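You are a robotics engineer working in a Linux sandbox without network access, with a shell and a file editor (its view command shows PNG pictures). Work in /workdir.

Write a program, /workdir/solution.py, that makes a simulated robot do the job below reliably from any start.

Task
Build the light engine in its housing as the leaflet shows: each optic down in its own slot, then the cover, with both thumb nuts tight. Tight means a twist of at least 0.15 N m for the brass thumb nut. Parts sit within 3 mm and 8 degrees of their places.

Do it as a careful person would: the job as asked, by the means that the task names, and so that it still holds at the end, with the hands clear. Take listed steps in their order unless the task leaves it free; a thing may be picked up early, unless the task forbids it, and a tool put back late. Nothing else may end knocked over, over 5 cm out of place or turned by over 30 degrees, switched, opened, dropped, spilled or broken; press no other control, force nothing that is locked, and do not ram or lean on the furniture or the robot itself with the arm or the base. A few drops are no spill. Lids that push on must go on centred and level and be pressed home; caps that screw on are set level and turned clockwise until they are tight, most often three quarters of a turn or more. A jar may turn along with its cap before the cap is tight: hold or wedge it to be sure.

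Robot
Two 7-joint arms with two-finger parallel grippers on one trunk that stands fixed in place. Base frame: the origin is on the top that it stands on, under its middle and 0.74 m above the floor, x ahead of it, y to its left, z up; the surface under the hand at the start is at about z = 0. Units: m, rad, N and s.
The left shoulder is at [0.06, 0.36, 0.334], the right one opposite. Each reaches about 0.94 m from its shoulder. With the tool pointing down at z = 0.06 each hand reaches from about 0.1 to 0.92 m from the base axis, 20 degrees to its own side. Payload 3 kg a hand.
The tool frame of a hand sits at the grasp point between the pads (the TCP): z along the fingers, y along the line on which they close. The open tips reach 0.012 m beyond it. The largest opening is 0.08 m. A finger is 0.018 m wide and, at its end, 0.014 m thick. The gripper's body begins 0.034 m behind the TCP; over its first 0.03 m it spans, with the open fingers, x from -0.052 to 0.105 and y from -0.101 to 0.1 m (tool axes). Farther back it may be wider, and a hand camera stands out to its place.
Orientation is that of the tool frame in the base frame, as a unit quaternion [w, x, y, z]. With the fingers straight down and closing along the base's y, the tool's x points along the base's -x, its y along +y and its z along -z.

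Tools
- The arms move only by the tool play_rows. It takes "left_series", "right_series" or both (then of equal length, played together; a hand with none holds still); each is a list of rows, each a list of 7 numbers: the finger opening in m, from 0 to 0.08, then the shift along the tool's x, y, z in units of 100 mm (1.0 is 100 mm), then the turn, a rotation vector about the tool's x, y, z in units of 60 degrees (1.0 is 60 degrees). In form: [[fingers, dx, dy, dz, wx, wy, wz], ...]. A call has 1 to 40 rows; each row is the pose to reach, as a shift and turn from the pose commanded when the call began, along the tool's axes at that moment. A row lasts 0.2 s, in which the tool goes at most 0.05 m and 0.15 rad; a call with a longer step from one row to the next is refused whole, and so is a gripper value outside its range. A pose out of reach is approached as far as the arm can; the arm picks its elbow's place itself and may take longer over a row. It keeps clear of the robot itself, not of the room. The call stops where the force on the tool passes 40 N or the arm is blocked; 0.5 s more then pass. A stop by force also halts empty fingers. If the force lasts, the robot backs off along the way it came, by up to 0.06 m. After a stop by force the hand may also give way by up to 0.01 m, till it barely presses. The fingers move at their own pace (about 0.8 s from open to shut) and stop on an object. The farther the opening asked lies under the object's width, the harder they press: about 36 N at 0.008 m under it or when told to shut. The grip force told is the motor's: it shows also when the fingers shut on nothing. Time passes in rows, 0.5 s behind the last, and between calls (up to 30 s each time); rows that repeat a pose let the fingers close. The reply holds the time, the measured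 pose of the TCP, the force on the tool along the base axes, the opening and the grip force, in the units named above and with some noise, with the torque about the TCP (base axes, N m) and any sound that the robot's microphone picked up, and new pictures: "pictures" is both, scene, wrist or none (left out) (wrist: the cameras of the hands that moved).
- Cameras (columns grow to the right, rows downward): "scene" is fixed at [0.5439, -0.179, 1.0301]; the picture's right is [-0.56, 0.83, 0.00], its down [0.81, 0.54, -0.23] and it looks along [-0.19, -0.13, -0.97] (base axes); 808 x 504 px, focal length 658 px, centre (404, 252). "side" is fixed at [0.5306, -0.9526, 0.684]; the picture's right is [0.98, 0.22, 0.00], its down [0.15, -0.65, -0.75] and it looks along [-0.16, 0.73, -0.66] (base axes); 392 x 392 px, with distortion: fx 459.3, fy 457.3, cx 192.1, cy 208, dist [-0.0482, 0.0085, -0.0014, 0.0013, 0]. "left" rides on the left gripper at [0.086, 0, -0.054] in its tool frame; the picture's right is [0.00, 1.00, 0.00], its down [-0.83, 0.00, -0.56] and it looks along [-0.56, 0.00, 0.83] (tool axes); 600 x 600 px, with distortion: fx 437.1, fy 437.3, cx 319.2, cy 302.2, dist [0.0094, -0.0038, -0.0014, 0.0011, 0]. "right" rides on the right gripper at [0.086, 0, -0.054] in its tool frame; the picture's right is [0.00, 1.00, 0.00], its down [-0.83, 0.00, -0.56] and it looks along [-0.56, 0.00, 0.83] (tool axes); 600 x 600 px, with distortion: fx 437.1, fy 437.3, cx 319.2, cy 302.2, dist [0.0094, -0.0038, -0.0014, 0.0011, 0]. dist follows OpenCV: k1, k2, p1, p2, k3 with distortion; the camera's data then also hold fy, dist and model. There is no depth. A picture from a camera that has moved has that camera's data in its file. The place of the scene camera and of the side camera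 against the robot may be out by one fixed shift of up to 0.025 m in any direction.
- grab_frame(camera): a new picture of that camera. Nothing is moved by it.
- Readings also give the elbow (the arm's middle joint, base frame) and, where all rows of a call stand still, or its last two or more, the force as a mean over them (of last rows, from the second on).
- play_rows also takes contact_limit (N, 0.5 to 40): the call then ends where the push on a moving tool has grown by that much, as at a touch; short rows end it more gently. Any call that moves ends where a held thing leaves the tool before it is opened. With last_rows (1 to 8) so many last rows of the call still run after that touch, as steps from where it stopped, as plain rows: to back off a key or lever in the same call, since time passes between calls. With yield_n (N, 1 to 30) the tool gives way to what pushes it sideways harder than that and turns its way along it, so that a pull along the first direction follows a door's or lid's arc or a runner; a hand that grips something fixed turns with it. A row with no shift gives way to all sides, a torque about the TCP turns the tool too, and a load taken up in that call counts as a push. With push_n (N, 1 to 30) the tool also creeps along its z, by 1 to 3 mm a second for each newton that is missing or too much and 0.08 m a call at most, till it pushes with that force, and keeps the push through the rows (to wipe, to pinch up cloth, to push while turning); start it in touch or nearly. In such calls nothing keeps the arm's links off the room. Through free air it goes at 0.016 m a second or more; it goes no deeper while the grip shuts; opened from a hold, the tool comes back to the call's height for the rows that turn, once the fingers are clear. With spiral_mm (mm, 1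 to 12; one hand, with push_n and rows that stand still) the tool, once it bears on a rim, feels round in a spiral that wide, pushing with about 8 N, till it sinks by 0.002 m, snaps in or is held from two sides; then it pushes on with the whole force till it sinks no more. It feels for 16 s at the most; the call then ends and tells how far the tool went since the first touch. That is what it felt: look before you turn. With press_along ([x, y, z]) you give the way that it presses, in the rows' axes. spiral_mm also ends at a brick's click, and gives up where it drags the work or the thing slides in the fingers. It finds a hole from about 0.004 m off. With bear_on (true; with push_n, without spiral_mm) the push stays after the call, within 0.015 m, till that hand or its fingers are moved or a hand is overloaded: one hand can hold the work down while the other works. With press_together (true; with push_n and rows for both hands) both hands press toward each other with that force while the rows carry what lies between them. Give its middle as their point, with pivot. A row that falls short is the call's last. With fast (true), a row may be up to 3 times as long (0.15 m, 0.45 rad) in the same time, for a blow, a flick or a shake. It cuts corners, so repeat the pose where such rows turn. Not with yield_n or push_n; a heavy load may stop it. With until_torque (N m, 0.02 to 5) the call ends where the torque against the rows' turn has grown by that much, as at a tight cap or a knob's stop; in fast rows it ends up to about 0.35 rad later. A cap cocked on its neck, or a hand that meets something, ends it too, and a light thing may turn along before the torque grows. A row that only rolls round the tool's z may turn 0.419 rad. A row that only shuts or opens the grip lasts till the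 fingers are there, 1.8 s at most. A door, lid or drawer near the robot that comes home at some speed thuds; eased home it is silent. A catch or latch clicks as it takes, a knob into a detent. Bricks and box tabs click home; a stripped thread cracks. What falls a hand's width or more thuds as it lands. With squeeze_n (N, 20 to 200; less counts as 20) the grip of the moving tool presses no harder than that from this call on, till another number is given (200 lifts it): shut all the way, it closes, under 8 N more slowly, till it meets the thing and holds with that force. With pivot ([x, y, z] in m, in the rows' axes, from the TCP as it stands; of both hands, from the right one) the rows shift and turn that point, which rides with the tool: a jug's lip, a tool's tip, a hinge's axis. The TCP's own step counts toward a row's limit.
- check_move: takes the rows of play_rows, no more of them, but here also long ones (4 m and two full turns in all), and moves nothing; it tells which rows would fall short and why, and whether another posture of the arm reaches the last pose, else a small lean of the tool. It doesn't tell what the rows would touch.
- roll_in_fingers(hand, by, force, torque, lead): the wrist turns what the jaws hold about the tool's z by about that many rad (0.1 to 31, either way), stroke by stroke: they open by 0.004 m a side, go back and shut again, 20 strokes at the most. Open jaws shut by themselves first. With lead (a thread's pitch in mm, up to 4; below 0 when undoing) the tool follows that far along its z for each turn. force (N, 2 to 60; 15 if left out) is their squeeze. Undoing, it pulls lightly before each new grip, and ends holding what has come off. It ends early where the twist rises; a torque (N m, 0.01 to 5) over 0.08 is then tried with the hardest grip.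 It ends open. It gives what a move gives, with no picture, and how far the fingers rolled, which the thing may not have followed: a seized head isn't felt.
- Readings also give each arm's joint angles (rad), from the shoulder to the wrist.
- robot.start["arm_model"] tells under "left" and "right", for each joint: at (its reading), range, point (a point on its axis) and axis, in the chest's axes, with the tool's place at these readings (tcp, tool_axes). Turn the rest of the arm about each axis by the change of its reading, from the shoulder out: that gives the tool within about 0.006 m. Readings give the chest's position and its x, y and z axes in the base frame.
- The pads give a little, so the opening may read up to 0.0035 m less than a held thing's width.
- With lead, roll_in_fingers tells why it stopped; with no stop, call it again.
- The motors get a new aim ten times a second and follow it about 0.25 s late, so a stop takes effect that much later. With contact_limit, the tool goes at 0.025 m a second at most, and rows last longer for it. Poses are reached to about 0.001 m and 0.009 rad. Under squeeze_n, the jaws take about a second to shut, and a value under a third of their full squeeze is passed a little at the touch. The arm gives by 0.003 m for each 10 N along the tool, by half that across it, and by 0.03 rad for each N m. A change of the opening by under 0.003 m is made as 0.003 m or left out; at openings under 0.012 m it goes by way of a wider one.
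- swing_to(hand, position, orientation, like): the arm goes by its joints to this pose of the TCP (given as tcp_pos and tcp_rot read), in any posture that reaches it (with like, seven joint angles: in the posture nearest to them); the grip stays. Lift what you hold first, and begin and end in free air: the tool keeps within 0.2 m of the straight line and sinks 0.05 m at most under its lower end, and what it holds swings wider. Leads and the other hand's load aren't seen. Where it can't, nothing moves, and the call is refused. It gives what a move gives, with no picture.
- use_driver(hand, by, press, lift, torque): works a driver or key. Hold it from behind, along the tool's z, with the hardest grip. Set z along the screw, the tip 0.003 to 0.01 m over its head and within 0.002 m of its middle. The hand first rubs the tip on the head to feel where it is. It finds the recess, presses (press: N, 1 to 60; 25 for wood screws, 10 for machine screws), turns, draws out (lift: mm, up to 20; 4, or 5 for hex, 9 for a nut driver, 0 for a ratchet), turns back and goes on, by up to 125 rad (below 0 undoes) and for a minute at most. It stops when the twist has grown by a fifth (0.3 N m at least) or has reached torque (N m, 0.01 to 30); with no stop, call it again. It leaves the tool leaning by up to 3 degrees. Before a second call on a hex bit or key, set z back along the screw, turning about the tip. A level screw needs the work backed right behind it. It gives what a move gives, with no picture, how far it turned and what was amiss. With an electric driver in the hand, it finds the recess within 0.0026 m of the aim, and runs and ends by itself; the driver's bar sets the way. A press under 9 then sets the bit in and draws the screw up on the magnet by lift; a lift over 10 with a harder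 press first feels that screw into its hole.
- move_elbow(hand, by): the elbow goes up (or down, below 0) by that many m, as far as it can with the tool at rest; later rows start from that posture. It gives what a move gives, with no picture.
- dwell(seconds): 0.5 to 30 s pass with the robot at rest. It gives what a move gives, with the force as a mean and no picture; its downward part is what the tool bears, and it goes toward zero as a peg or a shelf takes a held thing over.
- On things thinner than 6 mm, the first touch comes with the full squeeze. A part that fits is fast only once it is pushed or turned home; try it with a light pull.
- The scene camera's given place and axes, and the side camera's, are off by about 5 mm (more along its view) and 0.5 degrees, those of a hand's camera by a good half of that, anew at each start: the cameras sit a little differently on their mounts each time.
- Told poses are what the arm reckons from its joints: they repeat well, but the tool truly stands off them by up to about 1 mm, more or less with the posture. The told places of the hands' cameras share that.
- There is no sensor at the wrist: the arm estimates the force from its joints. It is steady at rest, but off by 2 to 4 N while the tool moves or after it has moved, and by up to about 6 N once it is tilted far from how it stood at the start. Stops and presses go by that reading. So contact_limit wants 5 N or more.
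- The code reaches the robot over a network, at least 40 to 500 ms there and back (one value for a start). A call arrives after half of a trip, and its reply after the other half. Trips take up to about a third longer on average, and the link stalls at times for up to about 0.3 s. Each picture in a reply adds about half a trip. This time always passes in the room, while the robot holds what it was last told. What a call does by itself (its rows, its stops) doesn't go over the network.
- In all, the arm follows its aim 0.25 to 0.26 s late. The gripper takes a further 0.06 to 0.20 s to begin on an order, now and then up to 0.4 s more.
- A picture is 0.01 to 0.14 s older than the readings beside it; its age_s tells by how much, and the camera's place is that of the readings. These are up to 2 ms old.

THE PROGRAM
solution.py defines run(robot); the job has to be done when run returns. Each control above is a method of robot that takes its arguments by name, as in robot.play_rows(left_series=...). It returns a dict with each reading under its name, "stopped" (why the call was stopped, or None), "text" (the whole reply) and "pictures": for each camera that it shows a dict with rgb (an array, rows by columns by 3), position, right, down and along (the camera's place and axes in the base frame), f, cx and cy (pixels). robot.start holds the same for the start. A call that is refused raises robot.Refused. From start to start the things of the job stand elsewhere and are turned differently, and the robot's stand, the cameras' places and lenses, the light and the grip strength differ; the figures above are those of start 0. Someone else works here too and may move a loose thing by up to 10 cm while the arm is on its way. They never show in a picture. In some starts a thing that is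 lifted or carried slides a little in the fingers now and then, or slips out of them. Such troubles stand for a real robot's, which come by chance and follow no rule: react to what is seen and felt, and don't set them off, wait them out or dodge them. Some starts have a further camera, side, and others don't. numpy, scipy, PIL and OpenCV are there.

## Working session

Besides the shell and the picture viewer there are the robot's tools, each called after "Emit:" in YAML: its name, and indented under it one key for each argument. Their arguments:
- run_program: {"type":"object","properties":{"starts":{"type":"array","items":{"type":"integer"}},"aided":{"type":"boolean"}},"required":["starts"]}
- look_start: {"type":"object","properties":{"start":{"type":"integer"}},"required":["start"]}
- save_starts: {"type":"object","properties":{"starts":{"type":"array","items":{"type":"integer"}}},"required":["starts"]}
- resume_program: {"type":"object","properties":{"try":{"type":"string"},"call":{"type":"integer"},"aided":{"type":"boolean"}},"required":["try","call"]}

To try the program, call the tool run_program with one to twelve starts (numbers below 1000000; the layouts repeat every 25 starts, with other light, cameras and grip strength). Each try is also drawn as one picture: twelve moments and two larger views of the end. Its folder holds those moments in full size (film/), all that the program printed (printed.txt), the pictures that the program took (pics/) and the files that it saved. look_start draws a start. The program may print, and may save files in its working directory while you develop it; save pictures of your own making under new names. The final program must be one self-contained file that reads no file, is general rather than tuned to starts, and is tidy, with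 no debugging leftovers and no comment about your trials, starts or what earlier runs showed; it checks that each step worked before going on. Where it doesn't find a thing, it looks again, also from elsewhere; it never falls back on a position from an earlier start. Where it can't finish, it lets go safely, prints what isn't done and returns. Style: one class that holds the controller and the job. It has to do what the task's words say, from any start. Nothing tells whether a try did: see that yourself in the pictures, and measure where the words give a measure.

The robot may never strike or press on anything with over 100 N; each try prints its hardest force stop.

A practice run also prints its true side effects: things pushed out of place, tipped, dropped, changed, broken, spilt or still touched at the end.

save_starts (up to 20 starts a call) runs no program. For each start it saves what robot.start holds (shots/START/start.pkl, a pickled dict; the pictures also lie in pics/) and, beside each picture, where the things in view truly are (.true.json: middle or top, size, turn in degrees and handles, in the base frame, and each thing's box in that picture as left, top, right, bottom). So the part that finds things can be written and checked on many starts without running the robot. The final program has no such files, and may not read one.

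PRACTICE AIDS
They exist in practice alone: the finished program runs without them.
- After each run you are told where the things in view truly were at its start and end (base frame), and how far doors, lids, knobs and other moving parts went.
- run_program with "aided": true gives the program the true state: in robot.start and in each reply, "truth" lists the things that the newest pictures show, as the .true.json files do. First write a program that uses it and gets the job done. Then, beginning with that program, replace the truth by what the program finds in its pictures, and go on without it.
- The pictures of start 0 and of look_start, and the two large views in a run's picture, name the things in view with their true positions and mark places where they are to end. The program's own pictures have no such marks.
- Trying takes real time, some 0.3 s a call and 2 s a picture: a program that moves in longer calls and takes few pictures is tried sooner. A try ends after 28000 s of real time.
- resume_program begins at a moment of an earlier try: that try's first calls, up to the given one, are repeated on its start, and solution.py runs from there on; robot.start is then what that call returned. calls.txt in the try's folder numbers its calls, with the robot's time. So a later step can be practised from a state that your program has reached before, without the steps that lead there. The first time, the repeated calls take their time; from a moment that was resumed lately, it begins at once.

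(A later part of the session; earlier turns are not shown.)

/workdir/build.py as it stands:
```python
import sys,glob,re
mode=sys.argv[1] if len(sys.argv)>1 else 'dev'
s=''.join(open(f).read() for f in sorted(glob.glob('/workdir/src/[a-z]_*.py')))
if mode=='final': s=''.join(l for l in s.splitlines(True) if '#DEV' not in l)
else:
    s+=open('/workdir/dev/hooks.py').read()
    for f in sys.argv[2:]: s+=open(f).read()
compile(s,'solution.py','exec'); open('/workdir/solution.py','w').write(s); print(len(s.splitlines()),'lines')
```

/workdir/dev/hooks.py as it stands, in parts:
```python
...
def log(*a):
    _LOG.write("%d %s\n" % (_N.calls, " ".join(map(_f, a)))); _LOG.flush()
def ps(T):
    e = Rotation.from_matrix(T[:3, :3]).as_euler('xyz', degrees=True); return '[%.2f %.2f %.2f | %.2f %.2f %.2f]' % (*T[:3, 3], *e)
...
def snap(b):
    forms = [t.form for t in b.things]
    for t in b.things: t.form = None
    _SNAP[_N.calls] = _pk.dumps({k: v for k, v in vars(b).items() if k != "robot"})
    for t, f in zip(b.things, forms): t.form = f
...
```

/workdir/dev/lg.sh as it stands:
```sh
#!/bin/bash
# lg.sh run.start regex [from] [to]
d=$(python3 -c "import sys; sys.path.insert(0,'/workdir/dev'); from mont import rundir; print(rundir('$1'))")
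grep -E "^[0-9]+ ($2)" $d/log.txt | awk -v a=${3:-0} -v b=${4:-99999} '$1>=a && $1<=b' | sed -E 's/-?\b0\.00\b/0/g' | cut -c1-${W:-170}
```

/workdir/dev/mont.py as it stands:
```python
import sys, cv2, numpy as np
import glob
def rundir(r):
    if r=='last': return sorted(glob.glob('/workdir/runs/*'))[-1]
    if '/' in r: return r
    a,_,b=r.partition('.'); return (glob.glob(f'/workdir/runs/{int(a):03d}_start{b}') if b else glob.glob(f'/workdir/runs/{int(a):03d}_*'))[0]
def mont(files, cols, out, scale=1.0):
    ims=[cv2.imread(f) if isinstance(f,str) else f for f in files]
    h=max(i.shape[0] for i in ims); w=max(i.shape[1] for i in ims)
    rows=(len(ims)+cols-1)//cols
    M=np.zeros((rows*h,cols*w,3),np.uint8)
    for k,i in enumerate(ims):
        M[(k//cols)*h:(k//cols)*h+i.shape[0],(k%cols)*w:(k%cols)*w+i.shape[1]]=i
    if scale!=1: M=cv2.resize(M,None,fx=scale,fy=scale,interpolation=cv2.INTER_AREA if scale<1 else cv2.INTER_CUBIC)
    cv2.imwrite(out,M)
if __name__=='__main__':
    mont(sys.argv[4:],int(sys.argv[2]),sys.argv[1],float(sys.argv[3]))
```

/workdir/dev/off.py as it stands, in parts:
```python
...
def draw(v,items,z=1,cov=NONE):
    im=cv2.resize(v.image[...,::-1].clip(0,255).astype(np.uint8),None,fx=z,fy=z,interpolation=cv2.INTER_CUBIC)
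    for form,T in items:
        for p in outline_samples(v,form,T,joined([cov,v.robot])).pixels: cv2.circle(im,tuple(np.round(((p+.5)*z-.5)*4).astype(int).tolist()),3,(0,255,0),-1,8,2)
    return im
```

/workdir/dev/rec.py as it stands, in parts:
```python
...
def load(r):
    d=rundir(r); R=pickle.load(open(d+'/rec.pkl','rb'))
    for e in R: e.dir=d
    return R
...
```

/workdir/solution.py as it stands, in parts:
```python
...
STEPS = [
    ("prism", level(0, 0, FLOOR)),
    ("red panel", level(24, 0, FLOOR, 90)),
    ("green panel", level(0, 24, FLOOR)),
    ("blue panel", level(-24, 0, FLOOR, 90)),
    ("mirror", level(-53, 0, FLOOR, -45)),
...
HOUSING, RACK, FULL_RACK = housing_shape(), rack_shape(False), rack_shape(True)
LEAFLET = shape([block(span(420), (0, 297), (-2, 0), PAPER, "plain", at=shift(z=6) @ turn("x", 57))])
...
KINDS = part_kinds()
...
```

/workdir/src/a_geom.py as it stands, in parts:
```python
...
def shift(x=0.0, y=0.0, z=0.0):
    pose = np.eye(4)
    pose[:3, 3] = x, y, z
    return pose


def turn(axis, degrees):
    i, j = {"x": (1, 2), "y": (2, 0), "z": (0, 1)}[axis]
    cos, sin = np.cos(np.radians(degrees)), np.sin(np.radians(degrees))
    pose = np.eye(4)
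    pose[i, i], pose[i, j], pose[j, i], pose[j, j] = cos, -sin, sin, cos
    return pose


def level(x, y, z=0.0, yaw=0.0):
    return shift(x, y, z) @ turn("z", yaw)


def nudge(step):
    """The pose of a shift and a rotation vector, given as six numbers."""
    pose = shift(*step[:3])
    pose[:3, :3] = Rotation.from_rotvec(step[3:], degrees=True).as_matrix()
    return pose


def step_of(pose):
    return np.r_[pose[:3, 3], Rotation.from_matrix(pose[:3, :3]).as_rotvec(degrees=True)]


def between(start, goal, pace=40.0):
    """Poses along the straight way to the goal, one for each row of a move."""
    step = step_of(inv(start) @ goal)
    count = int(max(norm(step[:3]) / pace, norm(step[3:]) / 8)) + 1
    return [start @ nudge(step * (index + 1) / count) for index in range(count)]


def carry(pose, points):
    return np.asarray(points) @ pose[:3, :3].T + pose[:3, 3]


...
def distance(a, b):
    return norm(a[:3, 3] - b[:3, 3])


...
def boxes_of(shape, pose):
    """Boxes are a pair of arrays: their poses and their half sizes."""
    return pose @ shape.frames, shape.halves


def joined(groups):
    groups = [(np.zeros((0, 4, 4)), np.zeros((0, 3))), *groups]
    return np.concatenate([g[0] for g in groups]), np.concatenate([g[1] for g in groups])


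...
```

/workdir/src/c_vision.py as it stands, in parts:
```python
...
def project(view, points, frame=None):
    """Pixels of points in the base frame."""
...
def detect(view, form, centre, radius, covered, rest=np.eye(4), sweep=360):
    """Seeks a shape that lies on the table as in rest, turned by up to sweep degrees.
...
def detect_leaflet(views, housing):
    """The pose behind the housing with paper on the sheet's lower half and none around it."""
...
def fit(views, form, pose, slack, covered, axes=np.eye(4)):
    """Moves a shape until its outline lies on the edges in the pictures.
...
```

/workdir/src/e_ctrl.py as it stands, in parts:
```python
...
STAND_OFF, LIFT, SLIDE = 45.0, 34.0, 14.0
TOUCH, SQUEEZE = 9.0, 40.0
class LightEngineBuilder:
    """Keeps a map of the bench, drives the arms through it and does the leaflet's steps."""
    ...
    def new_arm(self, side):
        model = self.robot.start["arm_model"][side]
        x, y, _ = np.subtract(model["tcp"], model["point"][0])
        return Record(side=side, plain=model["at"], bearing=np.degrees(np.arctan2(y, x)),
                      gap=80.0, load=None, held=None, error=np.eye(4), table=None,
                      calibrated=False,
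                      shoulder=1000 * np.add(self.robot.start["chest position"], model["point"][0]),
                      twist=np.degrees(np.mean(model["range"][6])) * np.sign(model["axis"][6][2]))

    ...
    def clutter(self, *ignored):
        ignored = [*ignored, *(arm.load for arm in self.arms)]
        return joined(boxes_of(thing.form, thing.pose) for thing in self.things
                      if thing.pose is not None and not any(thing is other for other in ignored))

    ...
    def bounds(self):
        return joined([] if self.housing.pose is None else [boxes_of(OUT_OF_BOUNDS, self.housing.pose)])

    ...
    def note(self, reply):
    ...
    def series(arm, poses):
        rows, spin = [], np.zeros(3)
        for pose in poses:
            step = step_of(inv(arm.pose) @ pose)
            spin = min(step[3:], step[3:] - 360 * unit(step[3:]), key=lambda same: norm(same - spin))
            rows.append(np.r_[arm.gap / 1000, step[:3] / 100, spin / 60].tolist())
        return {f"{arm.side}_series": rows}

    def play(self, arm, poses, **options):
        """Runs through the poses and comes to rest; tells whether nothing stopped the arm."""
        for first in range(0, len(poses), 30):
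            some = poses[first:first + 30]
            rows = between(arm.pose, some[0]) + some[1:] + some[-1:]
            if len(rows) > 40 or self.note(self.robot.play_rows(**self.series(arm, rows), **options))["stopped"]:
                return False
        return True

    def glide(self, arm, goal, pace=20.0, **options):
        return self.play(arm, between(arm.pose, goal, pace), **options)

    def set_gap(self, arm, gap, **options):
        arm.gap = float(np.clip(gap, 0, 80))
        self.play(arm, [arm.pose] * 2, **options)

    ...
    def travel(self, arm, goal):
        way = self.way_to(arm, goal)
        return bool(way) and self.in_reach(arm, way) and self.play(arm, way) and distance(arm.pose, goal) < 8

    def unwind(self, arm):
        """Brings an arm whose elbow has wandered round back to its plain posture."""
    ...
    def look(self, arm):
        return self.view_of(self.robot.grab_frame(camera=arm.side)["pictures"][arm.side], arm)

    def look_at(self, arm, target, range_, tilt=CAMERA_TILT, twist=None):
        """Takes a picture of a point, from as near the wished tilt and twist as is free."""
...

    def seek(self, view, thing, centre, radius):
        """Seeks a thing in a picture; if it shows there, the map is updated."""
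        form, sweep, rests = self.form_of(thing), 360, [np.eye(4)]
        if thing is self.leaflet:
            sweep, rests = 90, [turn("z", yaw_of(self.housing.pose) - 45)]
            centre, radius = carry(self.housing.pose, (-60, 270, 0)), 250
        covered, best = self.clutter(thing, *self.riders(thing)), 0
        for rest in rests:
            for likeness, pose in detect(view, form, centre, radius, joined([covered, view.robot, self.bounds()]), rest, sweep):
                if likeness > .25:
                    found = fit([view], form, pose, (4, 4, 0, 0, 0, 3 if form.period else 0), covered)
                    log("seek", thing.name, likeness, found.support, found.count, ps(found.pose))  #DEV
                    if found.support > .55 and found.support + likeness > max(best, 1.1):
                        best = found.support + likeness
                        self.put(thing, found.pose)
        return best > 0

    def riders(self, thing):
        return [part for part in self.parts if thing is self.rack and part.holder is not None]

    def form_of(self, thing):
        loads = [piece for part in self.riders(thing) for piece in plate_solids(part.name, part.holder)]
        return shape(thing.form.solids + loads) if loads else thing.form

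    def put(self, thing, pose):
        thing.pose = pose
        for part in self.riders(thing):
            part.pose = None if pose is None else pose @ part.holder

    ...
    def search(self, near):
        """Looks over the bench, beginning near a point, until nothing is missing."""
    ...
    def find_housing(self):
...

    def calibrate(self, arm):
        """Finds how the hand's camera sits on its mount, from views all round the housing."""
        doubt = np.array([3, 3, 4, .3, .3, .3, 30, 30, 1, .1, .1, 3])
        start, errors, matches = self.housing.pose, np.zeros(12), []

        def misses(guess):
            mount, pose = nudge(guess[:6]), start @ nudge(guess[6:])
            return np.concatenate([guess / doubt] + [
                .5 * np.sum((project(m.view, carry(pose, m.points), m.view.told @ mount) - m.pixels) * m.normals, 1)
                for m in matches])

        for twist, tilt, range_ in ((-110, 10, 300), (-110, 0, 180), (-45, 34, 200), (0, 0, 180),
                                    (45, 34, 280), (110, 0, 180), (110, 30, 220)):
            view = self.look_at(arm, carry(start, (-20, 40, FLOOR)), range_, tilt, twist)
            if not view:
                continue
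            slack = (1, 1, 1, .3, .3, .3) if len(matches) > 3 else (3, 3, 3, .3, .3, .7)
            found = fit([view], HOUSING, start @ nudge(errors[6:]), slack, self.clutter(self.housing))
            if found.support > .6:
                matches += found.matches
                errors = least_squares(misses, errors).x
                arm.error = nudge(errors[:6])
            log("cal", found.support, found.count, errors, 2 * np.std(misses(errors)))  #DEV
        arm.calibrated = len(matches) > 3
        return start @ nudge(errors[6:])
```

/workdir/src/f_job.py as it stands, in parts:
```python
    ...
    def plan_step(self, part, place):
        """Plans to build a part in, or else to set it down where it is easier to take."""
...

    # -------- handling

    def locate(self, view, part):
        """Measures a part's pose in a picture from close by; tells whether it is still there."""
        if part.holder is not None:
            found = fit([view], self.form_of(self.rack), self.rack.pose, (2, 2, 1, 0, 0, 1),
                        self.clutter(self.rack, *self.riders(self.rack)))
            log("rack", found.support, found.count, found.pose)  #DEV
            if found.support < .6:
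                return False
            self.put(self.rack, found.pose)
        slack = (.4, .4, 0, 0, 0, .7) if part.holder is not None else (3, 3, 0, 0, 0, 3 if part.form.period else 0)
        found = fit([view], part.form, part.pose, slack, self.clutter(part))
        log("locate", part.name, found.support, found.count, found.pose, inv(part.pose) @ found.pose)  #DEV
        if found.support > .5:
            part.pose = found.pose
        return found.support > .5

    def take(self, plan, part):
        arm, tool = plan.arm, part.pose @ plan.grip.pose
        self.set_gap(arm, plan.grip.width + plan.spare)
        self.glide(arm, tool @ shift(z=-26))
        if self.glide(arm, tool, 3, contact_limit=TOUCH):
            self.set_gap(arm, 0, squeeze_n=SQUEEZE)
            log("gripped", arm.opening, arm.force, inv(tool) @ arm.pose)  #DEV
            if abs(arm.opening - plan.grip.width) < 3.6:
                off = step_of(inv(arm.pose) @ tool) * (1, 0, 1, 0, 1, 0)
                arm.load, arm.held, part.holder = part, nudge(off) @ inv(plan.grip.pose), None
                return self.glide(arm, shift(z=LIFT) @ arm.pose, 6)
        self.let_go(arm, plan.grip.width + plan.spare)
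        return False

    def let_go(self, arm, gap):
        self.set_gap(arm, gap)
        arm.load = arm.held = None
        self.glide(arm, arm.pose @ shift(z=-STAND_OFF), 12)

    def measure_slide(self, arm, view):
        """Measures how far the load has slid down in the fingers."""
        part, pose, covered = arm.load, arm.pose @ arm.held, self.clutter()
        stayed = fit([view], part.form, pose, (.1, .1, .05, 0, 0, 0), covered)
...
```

View /workdir/view/m1.png

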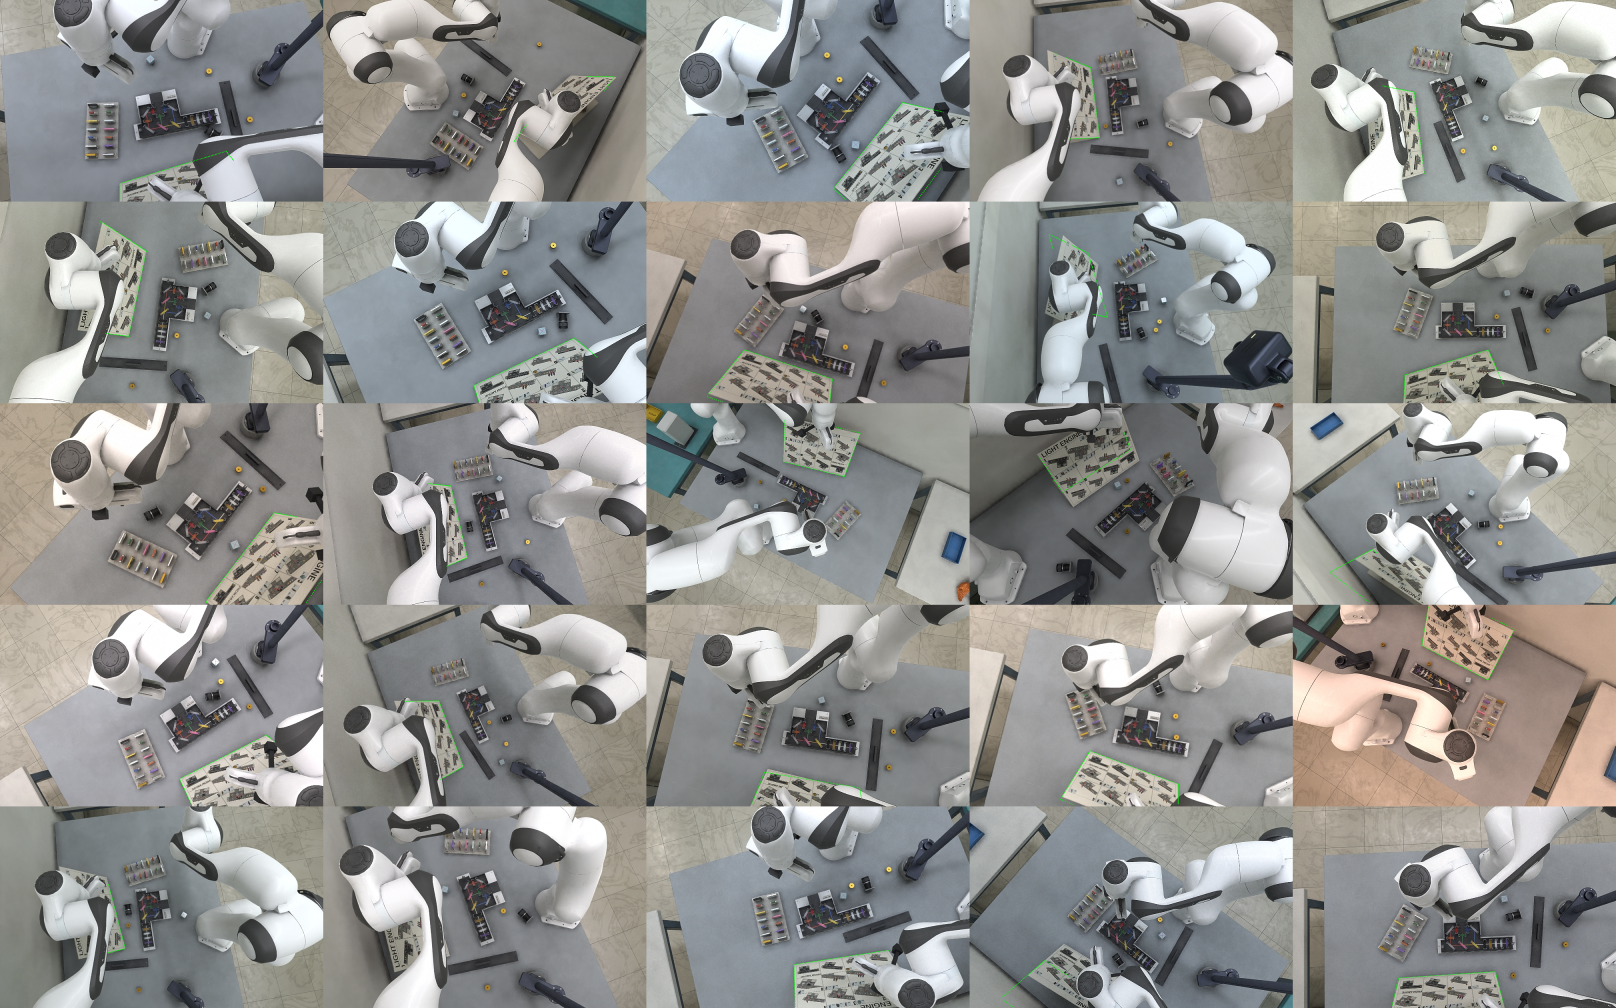

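```bash
cd /workdir && for r in 13.2 13.6 9.7; do dev/lg.sh $r DONE | cut -d' ' -f3- ; done | cut -c1-75 | paste - - | column -t -s$'\t' ; dev/lg.sh 13.2 "housing|lowered" | head -24
```

```text
56 housing 0.98 579 [-0.25 0.16 -0.23 | 0 0 -0.03]
58 lowered [0.01 -0.03 0.04 | -0.07 0.09 -0.12] [-0.70 2.00 -1.20]
72 housing 0.99 625 [0.35 0.18 -0.03 | 0 0 -0.01]
74 lowered [-0.10 0.18 0.23 | -0.08 0 0.26] [-0.70 2.10 2.50]
88 housing 0.99 515 [0.27 -0.36 -0.29 | 0 0 -0.01]
90 lowered [-0.19 0.39 -0.04 | 0 -0.37 0.27] [0.60 1.00 2.30]
104 housing 0.99 425 [-0.31 -0.19 -0.16 | 0 0 -0.02]
106 lowered [-0.36 -0.36 -0.03 | -0.17 -0.17 0.08] [0 1.80 2.20]
121 housing 0.99 427 [-0.36 0.21 -0.12 | 0 0 -0.03]
123 lowered [-0.04 -0.01 0.06 | 0.02 0 -0.38] [2.00 0.50 0.90]
138 housing 0.99 357 [-0.10 -0.16 -0.09 | 0 0 -0.01]
140 lowered [0.89 -0.17 -1.33 | 0.15 -0.02 0.09] [2.20 0.90 1.10]
155 housing 1.00 355 [0.49 -0.15 -0.11 | 0 0 -0.04]
157 lowered [-0.46 0.43 -12.88 | -0.07 0.07 0.16] [2.10 0.80 -0.20]
160 lowered [-0.17 0.32 0.12 | 0.04 0.19 0.39] [0.20 0.20 6.00]
174 housing 1.00 276 [0.17 -0.58 -0.17 | 0 0 -0.05]
176 lowered [-0.04 -0.17 0.25 | -0.27 0.39 0.19] [-0.20 0.90 1.70]
191 housing 0.99 516 [-0.26 0.26 -0.20 | 0 0 -0.01]
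193 lowered [3.33 -0.39 -12.18 | 0.26 -0.14 0.24] [0.10 0.30 1.40]
196 lowered [-0.12 -0.49 0.45 | -0.27 -0.05 -0.07] [0 -0.30 4.80]
211 housing 0.99 537 [-0.12 0.07 -0.36 | 0 0 0]
213 lowered [4.35 -0.44 -15.00 | -0.15 -0.31 0.20] [2.30 0.90 2.10]
216 lowered [0.83 -0.04 -2.58 | 0.18 -0.31 0.24] [1.70 -0.80 2.40]
219 lowered [0.81 -0.04 -2.49 | 0.12 -0.23 0.07] [1.20 -0.40 2.30]bash: column: command not found
```

```bash
cd /workdir && for r in 13.2 13.6; do dev/lg.sh $r DONE | cut -d' ' -f3- ; done | cut -c1-75
```

```text
prism 0.92 115 [0.37 0.23 0.67 | 0.10 0.10 0.08]
red panel 0.91 115 [-0.16 0.02 -0.77 | 0.45 0.09 -0.64]
green panel 0.97 116 [0.41 0.37 -0.36 | 0.31 -0.09 -0.15]
blue panel 0.78 97 [-0.01 -0.46 0.39 | -0.16 0.15 0.64]
mirror 0.81 105 [-0.42 0.13 0.38 | 0.46 -0.13 0.63]
mirror 0.94 105 [-0.76 -0.57 0.83 | 0.05 -0.02 -0.14]
mirror 0.88 103 [0.56 0.40 -1.28 | -0.73 0.16 -0.14]
relay lens 1.00 82 [0.37 -0.63 -0.35 | 0.02 -0.05 -0.29]
pink splitter 1.00 107 [-0.97 0.10 0.74 | 0.41 -0.11 0.14]
prism 0.91 115 [0.21 -0.08 1.46 | 0.03 -1.03 0.16]
red panel 0.95 121 [-0.04 0.38 -0.11 | -0.79 0.27 0.23]
green panel 0.66 113 [0.20 0.20 -0.15 | 0.03 0.15 0.01]
blue panel 0.89 97 [0.05 0.06 0.49 | -0.36 0.29 0.31]
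```

```bash
cd /workdir && python3 - <<'E'
p='src/e_ctrl.py'; s=open(p).read()
s=s.replace("                      calibrated=False,\n","")
s=s.replace("        arm.calibrated = len(matches) > 3\n        return start @ nudge(errors[6:])\n",'''        if len(matches) < 3:
            raise RuntimeError("the housing does not show clearly from close by")
        self.housing.pose = start @ nudge(errors[6:])

''')
old=s[s.index("    def seek(self"):s.index("    def riders(")]
new='''    def seek(self, view, thing, centre, radius):
        """Seeks a thing that stands on the bench; if the picture shows it, the map is updated."""
        form, covered, best = self.form_of(thing), self.clutter(thing, *self.riders(thing)), 0
        slack = (4, 4, 0, 0, 0, 3 if form.period else 0)
        guesses = detect(view, form, centre, radius, joined([covered, view.robot, self.bounds()]))
        for (likeness, pose), flip in product(guesses, (0, 180) if thing.name == "objective" else (0,)):
            if likeness > .4:
                found = fit([view], form, pose @ turn("z", flip), slack, covered)
                log("seek", thing.name, likeness, found.support, found.count, ps(found.pose))  #DEV
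                if found.support > .55 and found.support + likeness > max(best, 1.3):
                    best = found.support + likeness
                    self.put(thing, found.pose)
        return best > 0

'''
s=s.replace(old,new)
s=s.replace('''    def calibrate(self, arm):''','''    def find_leaflet(self):
        views = []
        for twist in (0, -60, 60):
            for x in (-170, 130):
                views += filter(None, [self.look_at(self.main, carry(self.housing.pose, (x, 170, 0)), 470, 17, twist)])
            if views:
                found = fit(views, LEAFLET, detect_leaflet(views, self.housing.pose), (5, 5, 3, 0, 0, 1.5), self.clutter())
                log("leaflet", len(views), found.support, found.count, inv(self.housing.pose) @ found.pose)  #DEV
                if found.support > .4:
                    self.leaflet.pose = found.pose
                    return
        raise RuntimeError("the leaflet is not to be seen")

    def calibrate(self, arm):''')
s=s.replace("gap=80.0, load=None, held=None,","gap=80.0, load=None, held=None, width=0.0,")
open(p,'w').write(s)

p='src/f_job.py'; s=open(p).read()
s=s[:s.index("    # -------- handling")]+'''    # -------- handling

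    def locate(self, view, part):
        """Measures a part's pose in a picture from close by; tells whether it is still there."""
        slack = (3, 3, 0, 0, 0, 3 if part.form.period else 0)
        if part.holder is not None:
            slack = (.4, .4, 0, 0, 0, .7)
            found = fit([view], self.form_of(self.rack), self.rack.pose, (2, 2, 1, 0, 0, 1),
                        self.clutter(self.rack, *self.riders(self.rack)))
            log("rack", found.support, found.count, found.pose)  #DEV
            self.put(self.rack, found.pose if found.support > .6 else None)
        if part.pose is not None:
            found = fit([view], part.form, part.pose, slack, self.clutter(part))
            log("locate", part.name, found.support, found.count, found.pose, inv(part.pose) @ found.pose)  #DEV
            part.pose = found.pose if found.support > .5 else None
        return part.pose is not None

    def approach(self, plan, part):
        """Goes to the part and makes sure that it is where the plan has it."""
        arm, expected = plan.arm, part.pose
        arm.gap = 80.0
        if not self.play(arm, plan.way):
            raise RuntimeError(f"the arm was stopped on its way to the {part.name}")
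        if not self.locate(self.look(arm), part) or distance(part.pose, expected) > 6:
            raise RuntimeError(f"the {part.name} is not where it was")

    def take(self, plan, part):
        arm, tool = plan.arm, part.pose @ plan.grip.pose
        self.set_gap(arm, plan.grip.width + plan.spare)
        self.glide(arm, tool @ shift(z=-26))
        if self.glide(arm, tool, 3, contact_limit=TOUCH):
            self.set_gap(arm, 0, squeeze_n=SQUEEZE)
        log("gripped", arm.opening, arm.force, inv(tool) @ arm.pose)  #DEV
        if abs(arm.opening - plan.grip.width) > 2.5:
            self.let_go(arm, plan.grip.width + plan.spare)
            raise RuntimeError(f"the fingers did not close on the {part.name}")
        off = step_of(inv(arm.pose) @ tool) * (1, 0, 1, 0, 1, 0)
        arm.load, arm.held, arm.width = part, nudge(off) @ inv(plan.grip.pose), arm.opening
        part.holder = None
        self.glide(arm, shift(z=LIFT) @ arm.pose, 6)

    @staticmethod
    def holds(arm):
        return arm.load is not None and arm.opening > arm.width - 3.5

    def let_go(self, arm, gap):
        self.set_gap(arm, gap)
        arm.load = arm.held = None
        self.glide(arm, arm.pose @ shift(z=-STAND_OFF), 12)

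    def lower(self, arm, goal, rim):
        """Lets the load down on its goal until it touches; gives the height that is left."""
        tool = goal @ inv(arm.held)
        poses = between(arm.pose, shift(z=arm.pose[2, 3] - tool[2, 3]) @ tool, 2)
        for height, pace in ((rim + 2, 2.5), (rim - 3, 1.2), (2, 2.5), (-1, 1.1)):
            if -1 <= height < poses[-1][2, 3] - tool[2, 3]:
                poses += between(poses[-1], shift(z=height) @ tool, pace)
        self.play(arm, poses, contact_limit=TOUCH)
        log("lowered", arm.pose[2, 3] - tool[2, 3], inv(tool) @ arm.pose, arm.force)  #DEV
        return arm.pose[2, 3] - tool[2, 3]

    def wiggle(self, arm, radius):
        """Presses the load down lightly while moving it in small circles."""
        rock = radius * 21 / max(21, arm.load.form.points[:, 0].max())
        centre = shift(*arm.pose[:3, 3])
        poses = [centre @ level(radius * np.cos(1.05 * row), radius * np.sin(1.05 * row), 0, rock * np.sin(.6 * row))
                 @ inv(centre) @ arm.pose for row in range(12)]
        self.play(arm, poses + [arm.pose], push_n=6, press_along=(-arm.pose[2, :3]).tolist())

    def feel_slide(self, arm, goal, rim):
        """Sets the load on the rim beside its place, to feel how far it has slid in the fingers."""
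        self.glide(arm, shift(z=LIFT) @ goal @ inv(arm.held), 6)
        slide = self.lower(arm, goal @ shift(y=3.2), rim) - rim
        log("slide", slide)  #DEV
        self.glide(arm, shift(z=4) @ arm.pose, 6)
        if slide > 2:
            arm.held = inv(arm.pose) @ shift(z=-slide) @ arm.pose @ arm.held

    def sight_place(self, arm, goal):
        """Corrects a goal in the housing by how the housing shows from just above it."""
        covered = joined([self.clutter(self.housing), boxes_of(arm.load.form, arm.pose @ arm.held)])
        found = fit([self.look(arm)], HOUSING, self.housing.pose, (.5, .5, .4, 0, 0, .15), covered)
        log("housing", found.support, found.count, inv(goal) @ found.pose @ inv(self.housing.pose) @ goal)  #DEV
        return found.pose @ inv(self.housing.pose) @ goal if found.support > .6 else goal

    def insert(self, arm, goal):
        """Lowers the load into its place, feeling round where it meets the rim."""
        name, rim = arm.load.name, KINDS[arm.load.name].depth
        first = height = self.lower(arm, goal, rim)
        for radius in (1, 1, 1.7, 2.4, None):
            if height < max(first, rim) - (2.5 if name != "cover" else rim - 2):
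                return
            if name == "nut":  #DEV
                snap(self); raise KeyError("nut")  #DEV
            if radius == 1.7 and name != "cover":
                self.feel_slide(arm, goal, rim)
                first = height = self.lower(arm, goal, rim)
            if radius and height > 2:
                self.wiggle(arm, radius)
                height = self.lower(arm, goal, rim)
        raise RuntimeError(f"the {name} does not go into its place")

    def tighten(self, arm):
        return True

    def check_seat(self, arm, part):
        """Looks whether a part that was let go sits in its place."""
        found = fit([self.look(arm)], part.form, part.pose, (1, 1, 1, 1, 1, 1), self.clutter(part))
        log("DONE", part.name, found.support, found.count, inv(part.pose) @ found.pose)  #DEV

    def move(self, part, place):
        """Builds a part in, or brings it a step nearer to that."""
        self.unwind(self.active)
        plan = self.plan_step(part, place)
        arm = plan.arm
        self.approach(plan, part)
        self.take(plan, part)
        if not self.travel(arm, shift(z=LIFT) @ plan.goal @ plan.grip.pose):
            raise RuntimeError(f"the arm was stopped while it carried the {part.name}")
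        if plan.final:
            self.insert(arm, self.sight_place(arm, plan.goal))
        else:
            self.lower(arm, plan.goal, 0)
        part.pose = plan.goal
        self.let_go(arm, plan.grip.width + 6)
        if plan.final:
            self.check_seat(arm, part)
            part.place = place

    def recover(self, arm):
        if arm.load:
            snap(self)  #DEV
            spot = arm.pose[:3, 3] * (1, 1, 0)  #DEV
            log("LOST", arm.load.name, arm.opening, arm.pose, inv(self.housing.pose) @ arm.pose)  #DEV
            arm.load.pose = None  #DEV
            self.let_go(arm, 80)  #DEV
            for twist, tilt, range_ in ((0, 34, 330), (-100, 10, 220), (0, 10, 220), (100, 10, 220)):  #DEV
                view = self.look_at(arm, spot, range_, tilt, twist)  #DEV
                if view: fit([view], HOUSING, self.housing.pose, (.5, .5, .4, 0, 0, .15), self.clutter(self.housing))  #DEV
            snap(self); raise KeyError("lost")  #DEV

    def do_step(self, name, place):
        part = next(part for part in self.parts if part.name == name and part.place is None)
        trouble = RuntimeError(f"the {name} was moved too often")
        for _ in range(6):
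            try:
                if part.pose is None:
                    self.search(self.active.pose[:3, 3])
                if part.pose is None:
                    raise KeyError(f"the {name} is not to be found")
                self.move(part, place)
            except RuntimeError as setback:
                log("SETBACK", setback)  #DEV
                trouble = setback
                self.recover(self.active)
            if part.place is not None:
                return
        raise trouble

    def survey(self):
        self.find_housing()
        self.find_leaflet()
        self.calibrate(self.main)
        self.search(carry(self.housing.pose, (-60, 190, 0)))
        for t in self.things:  #DEV
            if t.holder is None: log("MAP", t.name, t.pose)  #DEV

    def build(self):
        self.survey()
        for name, place in STEPS:
            log("STEP", name); snap(self)  #DEV
            self.do_step(name, place)
        snap(self)  #DEV


def run(robot):
    LightEngineBuilder(robot).build()
'''
open(p,'w').write(s)
p='src/e_ctrl.py'; s=open(p).read()
old=s[s.index("    def play(self"):s.index("    def glide(")]
new='''    def play(self, arm, poses, **options):
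        """Runs through the poses and comes to rest; tells whether nothing stopped the arm."""
        for first in range(0, len(poses), 30):
            some = poses[first:first + 30]
            rows = between(arm.pose, some[0]) + some[1:] + some[-1:]
            stopped = len(rows) > 40 or self.note(self.robot.play_rows(**self.series(arm, rows), **options))["stopped"]
            if arm.load and (arm.opening < arm.width - 3.5 or "left the tool" in str(stopped)):
                raise RuntimeError(f"the {arm.load.name} slipped out of the fingers")
            if stopped:
                return False
        return True

'''
s=s.replace(old,new); open(p,'w').write(s)
E
cat > dev/x3.py <<'E'
def DEV_MAIN(b):
    b.survey()
    for name, place in STEPS[15:]:
        log("STEP", name); snap(b)
        b.do_step(name, place)
E
python3 build.py dev dev/x3.py
```

```text
1326 lines
```

Emit:
run_program:
  starts: [2,7]

```text
start 2: the program ran to its end; ended at 123 s after 77 calls; force stops 0; side effects: none; picture: runs/014_start2/film.png
truly, at the start (base frame, m): ultraviolet filter middle [0.504, -0.415, 0.027], turned -68.0 degrees; lens array middle [0.415, -0.451, 0.027], turned -68.0 degrees; lens array middle [0.469, -0.5, 0.027], turned -68.0 degrees; polarising converter middle [0.558, -0.465, 0.027], turned -68.0 degrees; condenser middle [0.38, -0.536, 0.027], turned -68.0 degrees; yellow colour splitter middle [0.439, -0.512, 0.027], turned -68.0 degrees; pink colour splitter middle [0.444, -0.439, 0.027], turned -68.0 degrees; fold mirror middle [0.355, -0.474, 0.027], turned -68.0 degrees; fold mirror middle [0.528, -0.477, 0.027], turned -68.0 degrees; fold mirror middle [0.534, -0.404, 0.027], turned -68.0 degrees; relay lens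 middle [0.474, -0.427, 0.027], turned -68.0 degrees; blue picture panel middle [0.499, -0.489, 0.034], turned -68.0 degrees; green picture panel middle [0.385, -0.463, 0.034], turned -68.0 degrees; red picture panel middle [0.409, -0.524, 0.034], turned -68.0 degrees; cross prism middle [0.512, -0.19, 0.017], turned -15.0 degrees; flanged objective middle [0.538, -0.257, 0.02], turned 114.0 degrees
truly, at the end (base frame, m): ultraviolet filter middle [0.504, -0.415, 0.027], turned -68.0 degrees; lens array middle [0.415, -0.451, 0.027], turned -68.0 degrees; lens array middle [0.469, -0.5, 0.027], turned -68.0 degrees; polarising converter middle [0.558, -0.465, 0.027], turned -68.0 degrees; condenser middle [0.38, -0.536, 0.027], turned -68.0 degrees; yellow colour splitter middle [0.439, -0.512, 0.027], turned -68.0 degrees; pink colour splitter middle [0.444, -0.439, 0.027], turned -68.0 degrees; fold mirror middle [0.355, -0.474, 0.027], turned -68.0 degrees; fold mirror middle [0.528, -0.477, 0.027], turned -68.0 degrees; fold mirror middle [0.534, -0.404, 0.027], turned -68.0 degrees; relay lens middle [0.474, -0.427, 0.027], turned -68.0 degrees; blue picture panel middle [0.499, -0.489, 0.034], turned -68.0 degrees; green picture panel middle [0.385, -0.463, 0.034], turned -68.0 degrees; red picture panel middle [0.409, -0.524, 0.034], turned -68.0 degrees; cross prism middle [0.512, -0.19, 0.017], turned -15.0 degrees; flanged objective middle [0.327, -0.325, 0.036], turned -51.0 degrees
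RuntimeError: no hand can get at the cover

start 7: the program ran to its end; ended at 220 s after 136 calls; force stops 0; side effects: none; picture: runs/014_start7/film.png
truly, at the start (base frame, m): ultraviolet filter middle [0.567, -0.426, 0.027], turned -66.0 degrees; lens array middle [0.48, -0.466, 0.027], turned -66.0 degrees; lens array middle [0.536, -0.513, 0.027], turned -66.0 degrees; polarising converter middle [0.623, -0.473, 0.027], turned -66.0 degrees; condenser middle [0.449, -0.553, 0.027], turned -66.0 degrees; yellow colour splitter middle [0.507, -0.526, 0.027], turned -66.0 degrees; pink colour splitter middle [0.509, -0.453, 0.027], turned -66.0 degrees; fold mirror middle [0.421, -0.493, 0.027], turned -66.0 degrees; fold mirror middle [0.594, -0.486, 0.027], turned -66.0 degrees; fold mirror middle [0.596, -0.413, 0.027], turned -66.0 degrees; relay lens middle [0.538, -0.44, 0.027], turned -66.0 degrees; blue picture panel middle [0.565, -0.5, 0.034], turned -66.0 degrees; green picture panel middle [0.45, -0.479, 0.034], turned -66.0 degrees; red picture panel middle [0.478, -0.539, 0.034], turned -66.0 degrees; cross prism middle [0.317, -0.425, 0.017], turned 119.0 degrees; flanged objective middle [0.275, -0.362, 0.02], turned 3.0 degrees
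truly, at the end (base frame, m): ultraviolet filter middle [0.567, -0.426, 0.027], turned -66.0 degrees; lens array middle [0.48, -0.466, 0.027], turned -66.0 degrees; lens array middle [0.536, -0.513, 0.027], turned -66.0 degrees; polarising converter middle [0.623, -0.473, 0.027], turned -66.0 degrees; condenser middle [0.449, -0.553, 0.027], turned -66.0 degrees; yellow colour splitter middle [0.507, -0.526, 0.027], turned -66.0 degrees; pink colour splitter middle [0.509, -0.453, 0.027], turned -66.0 degrees; fold mirror middle [0.421, -0.493, 0.027], turned -66.0 degrees; fold mirror middle [0.594, -0.486, 0.027], turned -66.0 degrees; fold mirror middle [0.596, -0.413, 0.027], turned -66.0 degrees; relay lens middle [0.538, -0.44, 0.027], turned -66.0 degrees; blue picture panel middle [0.565, -0.5, 0.034], turned -66.0 degrees; green picture panel middle [0.45, -0.479, 0.034], turned -66.0 degrees; red picture panel middle [0.478, -0.539, 0.034], turned -66.0 degrees; cross prism middle [0.317, -0.425, 0.017], turned 119.0 degrees; flanged objective middle [0.225, 0.139, 0.02], turned -89.0 degrees
RuntimeError: the fingers did not close on the objective
```

```bash
cd /workdir && W=200 dev/lg.sh 14.2 "leaflet|MAP|STEP|option|locate|gripped|housing|lowered|slide|DONE|SETB|STOP|short" | awk '!s[$0]++' | head -40; echo; W=200 dev/lg.sh 14.7 "leaflet|MAP|STEP|option|locate|gripped|housing|lowered|slide|DONE|SETB|STOP|short" | head -50
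```

```text
14 leaflet 2 0.88 349 [-6.77 211.85 0.74 | 0 0 -2.12]
42 short (row 9: the arm would meet the other arm; short by 0.03 m and 0.052 rad; another posture of the arm reaches the last pos
43 short (row 16: the arm would meet the other arm; short by 0.011 m and 0.017 rad; another posture of the arm reaches the last p
44 short (row 11: the arm would meet the other arm; short by 0.005 m and 0.017 rad; another posture of the arm reaches the last p
45 short (row 16: the arm would meet the other arm; short by 0.019 m and 0.0 rad; no clear posture reaches the last pose from her
46 short (row 17: the arm would meet the other arm; short by 0.02 m and 0.087 rad; another posture of the arm reaches the last po
56 MAP housing [368.10 -285.48 -0.42 | 0.04 0.02 -44.97]
56 MAP leaflet [513.69 -133.91 0.74 | 0 0 -47.40]
56 MAP rack [457.49 -470.39 0 | 0 0 -68.40]
56 MAP cover [216.70 -3.08 0 | 0 0 31.83]
56 MAP objective [538.68 -257.74 0 | 0 0 113.05]
56 MAP prism [511.92 -190.77 0 | 0 0 74.72]
56 MAP nut [251.06 -213.84 0 | 0 0 11.25]
56 MAP nut [142.57 -250.05 0 | 0 0 -11.25]
56 STEP objective
60 option right objective 52.02 [0 -15.00 22.00 | -180.00 -15.00 -90.00] [True, True, True, True, True, True] [12.37 504.29 22.00 145.68 2.78 -14.74] [5.84 261.84 33.54 -5.81 -9.44 11.61]
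64 locate objective 0.68 240 [538.52 -257.43 0 | 0 0 113.64] [0.34 0.02 0 | 0 0 0.59]
68 gripped 33.30 [1.50 1.10 0.10] [0.57 -0.03 -0.26 | 0.16 0.06 -0.20]
73 housing 0.96 74 [-0.27 -0.12 0.01 | 0 0 -0.04]
74 STOP touch
74 lowered 10.65 [2.26 -0.53 -10.42 | -0.06 -0.38 -0.08] [0.70 -0.10 -2.60]
77 DONE objective 0.61 214 [-1.18 -0.76 1.10 | 1.83 -0.25 -1.62]
77 STEP cover
77 SETBACK no hand can get at the cover

16 leaflet 2 0.65 422 [60.84 130.24 -6.14 | 0 0 -0.87]
44 short (row 9: the arm would meet the other arm; short by 0.011 m and 0.017 rad; another posture of the arm reaches the last po
48 short (row 4: the arm would meet the other arm; short by 0.009 m and 0.017 rad; another posture of the arm reaches the last po
49 short (row 5: the arm would meet the other arm; short by 0.024 m and 0.07 rad; another posture of the arm reaches the last pos
50 short (row 3: the arm would meet the other arm; short by 0.016 m and 0.052 rad; another posture of the arm reaches the last po
53 MAP housing [367.93 -284.95 0.20 | 0.05 0.10 -44.92]
53 MAP leaflet [501.61 -238.38 -6.14 | 0 0 -45.43]
53 MAP rack [521.79 -483.14 0 | 0 0 -65.39]
53 MAP cover [194.29 -22.90 0 | 0 0 40.17]
53 MAP objective [280.41 -356.69 0 | 0 0 7.75]
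53 MAP prism [316.66 -424.05 0 | 0 0 26.60]
53 MAP nut [229.73 -177.96 0 | 0 0 -5.62]
53 MAP nut [159.24 40.63 0 | 0 0 16.87]
53 STEP objective
58 option right objective 66.25 [0 -15.00 40.41 | -180.00 45.00 -90.00] [True, True, True, True, True, True] [-2.95 222.73 40.41 55.70 44.22 8.36] [70.08 530.97 40.41 64.92 42.31 15.33]
61 locate objective 0.57 195 [275.02 -357.39 0 | 0 0 2.35] [-5.43 0.04 0 | 0 0 -5.40]
65 gripped 29.70 [1.20 -0.10 -1.10] [0.09 0.03 0.20 | 0.04 0.29 -0.12]
67 SETBACK the fingers did not close on the objective
70 option left objective 27.13 [0 28.00 32.00 | 180.00 15.00 90.00] [True, True, True, True, True, True] [-72.76 721.73 32.00 30.11 -3.85 -14.50] [-48.71 293.84 32.00 -86.29 -11.27 9.90]
73 locate objective 0.97 168 [274.91 -360.36 0 | 0 0 2.58] [-0.24 -2.97 0 | 0 0 0.23]
77 gripped 44.00 [-0.10 0.20 1.30] [-0.63 0.42 0.48 | 0.08 -0.20 -0.13]
82 lowered 0.10 [0.60 -0.10 -0.26 | 0.08 -0.08 -0.24] [-1.10 1.70 4.90]
84 option left objective 20.05 [0 -15.00 22.00 | 180.00 30.00 90.00] [True, True, True, True, True, True] [-55.65 267.43 22.00 -79.35 -24.77 16.93] [-55.65 267.43 22.00 -79.35 -24.77 16.93]
87 locate objective 0.93 242 [225.87 139.08 0 | 0 0 -90.38] [0.02 -0.02 0 | 0 0 -0.38]
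91 gripped 33.50 [0.80 -1.10 1.10] [0.79 0.98 -0.11 | -0.21 -0.13 0.03]
95 lowered -0.10 [0.11 0.10 0.05 | 0.08 0 -0.14] [0.30 -1.30 2.00]
97 option left objective 20.00 [0 -15.00 22.00 | 180.00 30.00 90.00] [True, True, True, True, True, True] [-55.65 267.43 22.00 -79.35 -24.77 16.93] [-55.65 267.43 22.00 -79.35 -24.77 16.93]
100 locate objective 0.91 243 [226.43 139.20 0 | 0 0 -89.59] [-0.09 0.54 0 | 0 0 0.41]
104 gripped 33.50 [1.40 -1.10 0.70] [-0.12 0.49 0.07 | -0.05 -0.02 -0.17]
108 STOP touch
108 lowered 0.10 [-0.09 0.20 -0.06 | -0.05 0.11 0.25] [-0.30 -0.70 1.50]
110 option left objective 20.00 [0 -15.00 22.00 | 180.00 30.00 90.00] [True, True, True, True, True, True] [-55.65 267.43 22.00 -79.35 -24.77 16.93] [-55.65 267.43 22.00 -79.35 -24.77 16.93]
113 locate objective 0.90 243 [225.71 138.92 0 | 0 0 -90.06] [0.18 -0.17 0 | 0 0 -0.06]
117 gripped 33.50 [-0.40 -0.70 0.70] [0.95 -0.26 0.26 | 0.22 0.34 0]
121 STOP touch
121 lowered 0.20 [-0.42 -0.30 0.01 | 0.02 0 -0.36] [1.00 -0.80 1.20]
123 option left objective 20.00 [0 -15.00 22.00 | 180.00 30.00 90.00] [True, True, True, True, True, True] [-55.65 267.43 22.00 -79.35 -24.77 16.93] [-55.65 267.43 22.00 -79.35 -24.77 16.93]
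126 locate objective 0.86 240 [225.43 139.45 0 | 0 0 -90.03] [-0.35 -0.45 0 | 0 0 -0.03]
130 gripped 33.50 [0.80 0.40 2.40] [0.12 0.06 0.28 | -0.09 -0.02 0.12]
134 STOP touch
134 lowered -0.10 [0.26 -0.40 -0.04 | -0.09 0.58 -0.33] [0.90 -0.20 1.40]
```

```bash
cd /workdir && ls runs/014_start2/pics | tail -8; python3 - <<'E'
import sys; sys.path.insert(0,'/workdir/dev')
from rec import *
R=load('14.2'); ims=[]
for c in (64,73,77):
    e=[e for e in R if e.op=='fit' and e.call==c][-1]; v=views(e)[-1]; v.image=255*(v.image/255)**.7
    ims.append(draw(v,[(form(e),e.out)])[::-1,::-1])
mont(ims,3,'/workdir/view/m1.png',.9)
E
```

```text
068_right.json
068_right.png
078_right.json
078_right.png
089_right.json
089_right.png
094_right.json
094_right.png
```

View /workdir/view/m1.png

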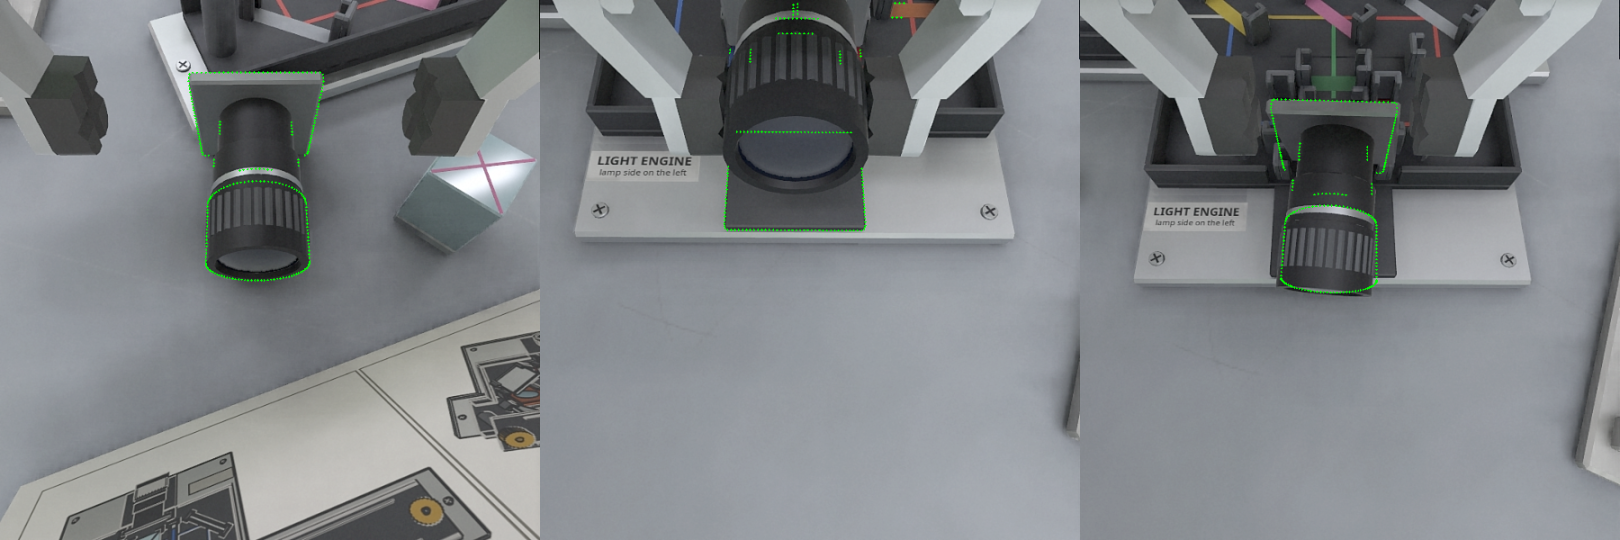

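```bash
cd /workdir && python3 - <<'E'
import sys; sys.path.insert(0,'/workdir/dev')
from rec import *
R=load('14.2'); ims=[]
H=[e for e in R if e.op=='fit' and e.call==73][-1].out
def zoom(v,pt,h,marks):
    c=project(v,carry(H,pt)); z=520/2/h
    M=np.array([[z,0,260-z*c[0]],[0,z,260-z*c[1]]]); im=cv2.warpAffine((300*(v.image[...,::-1]/255)**.6).clip(0,255).astype(np.uint8),M,(520,520),flags=cv2.INTER_CUBIC)
    for p in project(v,carry(H,marks)): cv2.circle(im,tuple(np.round(M[:,:2]@p+M[:,2]).astype(int).tolist()),2,(0,255,0),-1)
    return im[::-1,::-1]
marks=[(s*x,-24.5+t*y,26.5) for s in(-1,1) for t in(-1,1) for x,y in((18.3,2.8),(22.3,2.8),(25.3,5.8),(18.3,5.8))]
v=views([e for e in R if e.call==77][-1])[-1]; ims.append(zoom(v,(0,-30,26),90,marks))
es=[e for e in R if e.op=='fit' and e.name=='housing' and 15<e.call<42]
for e in (es[3],es[1]): ims.append(zoom(views(e)[-1],(0,-28,20),100,marks))
mont(ims,3,'/workdir/view/m1.png')
E
```

```text
(no output)
```

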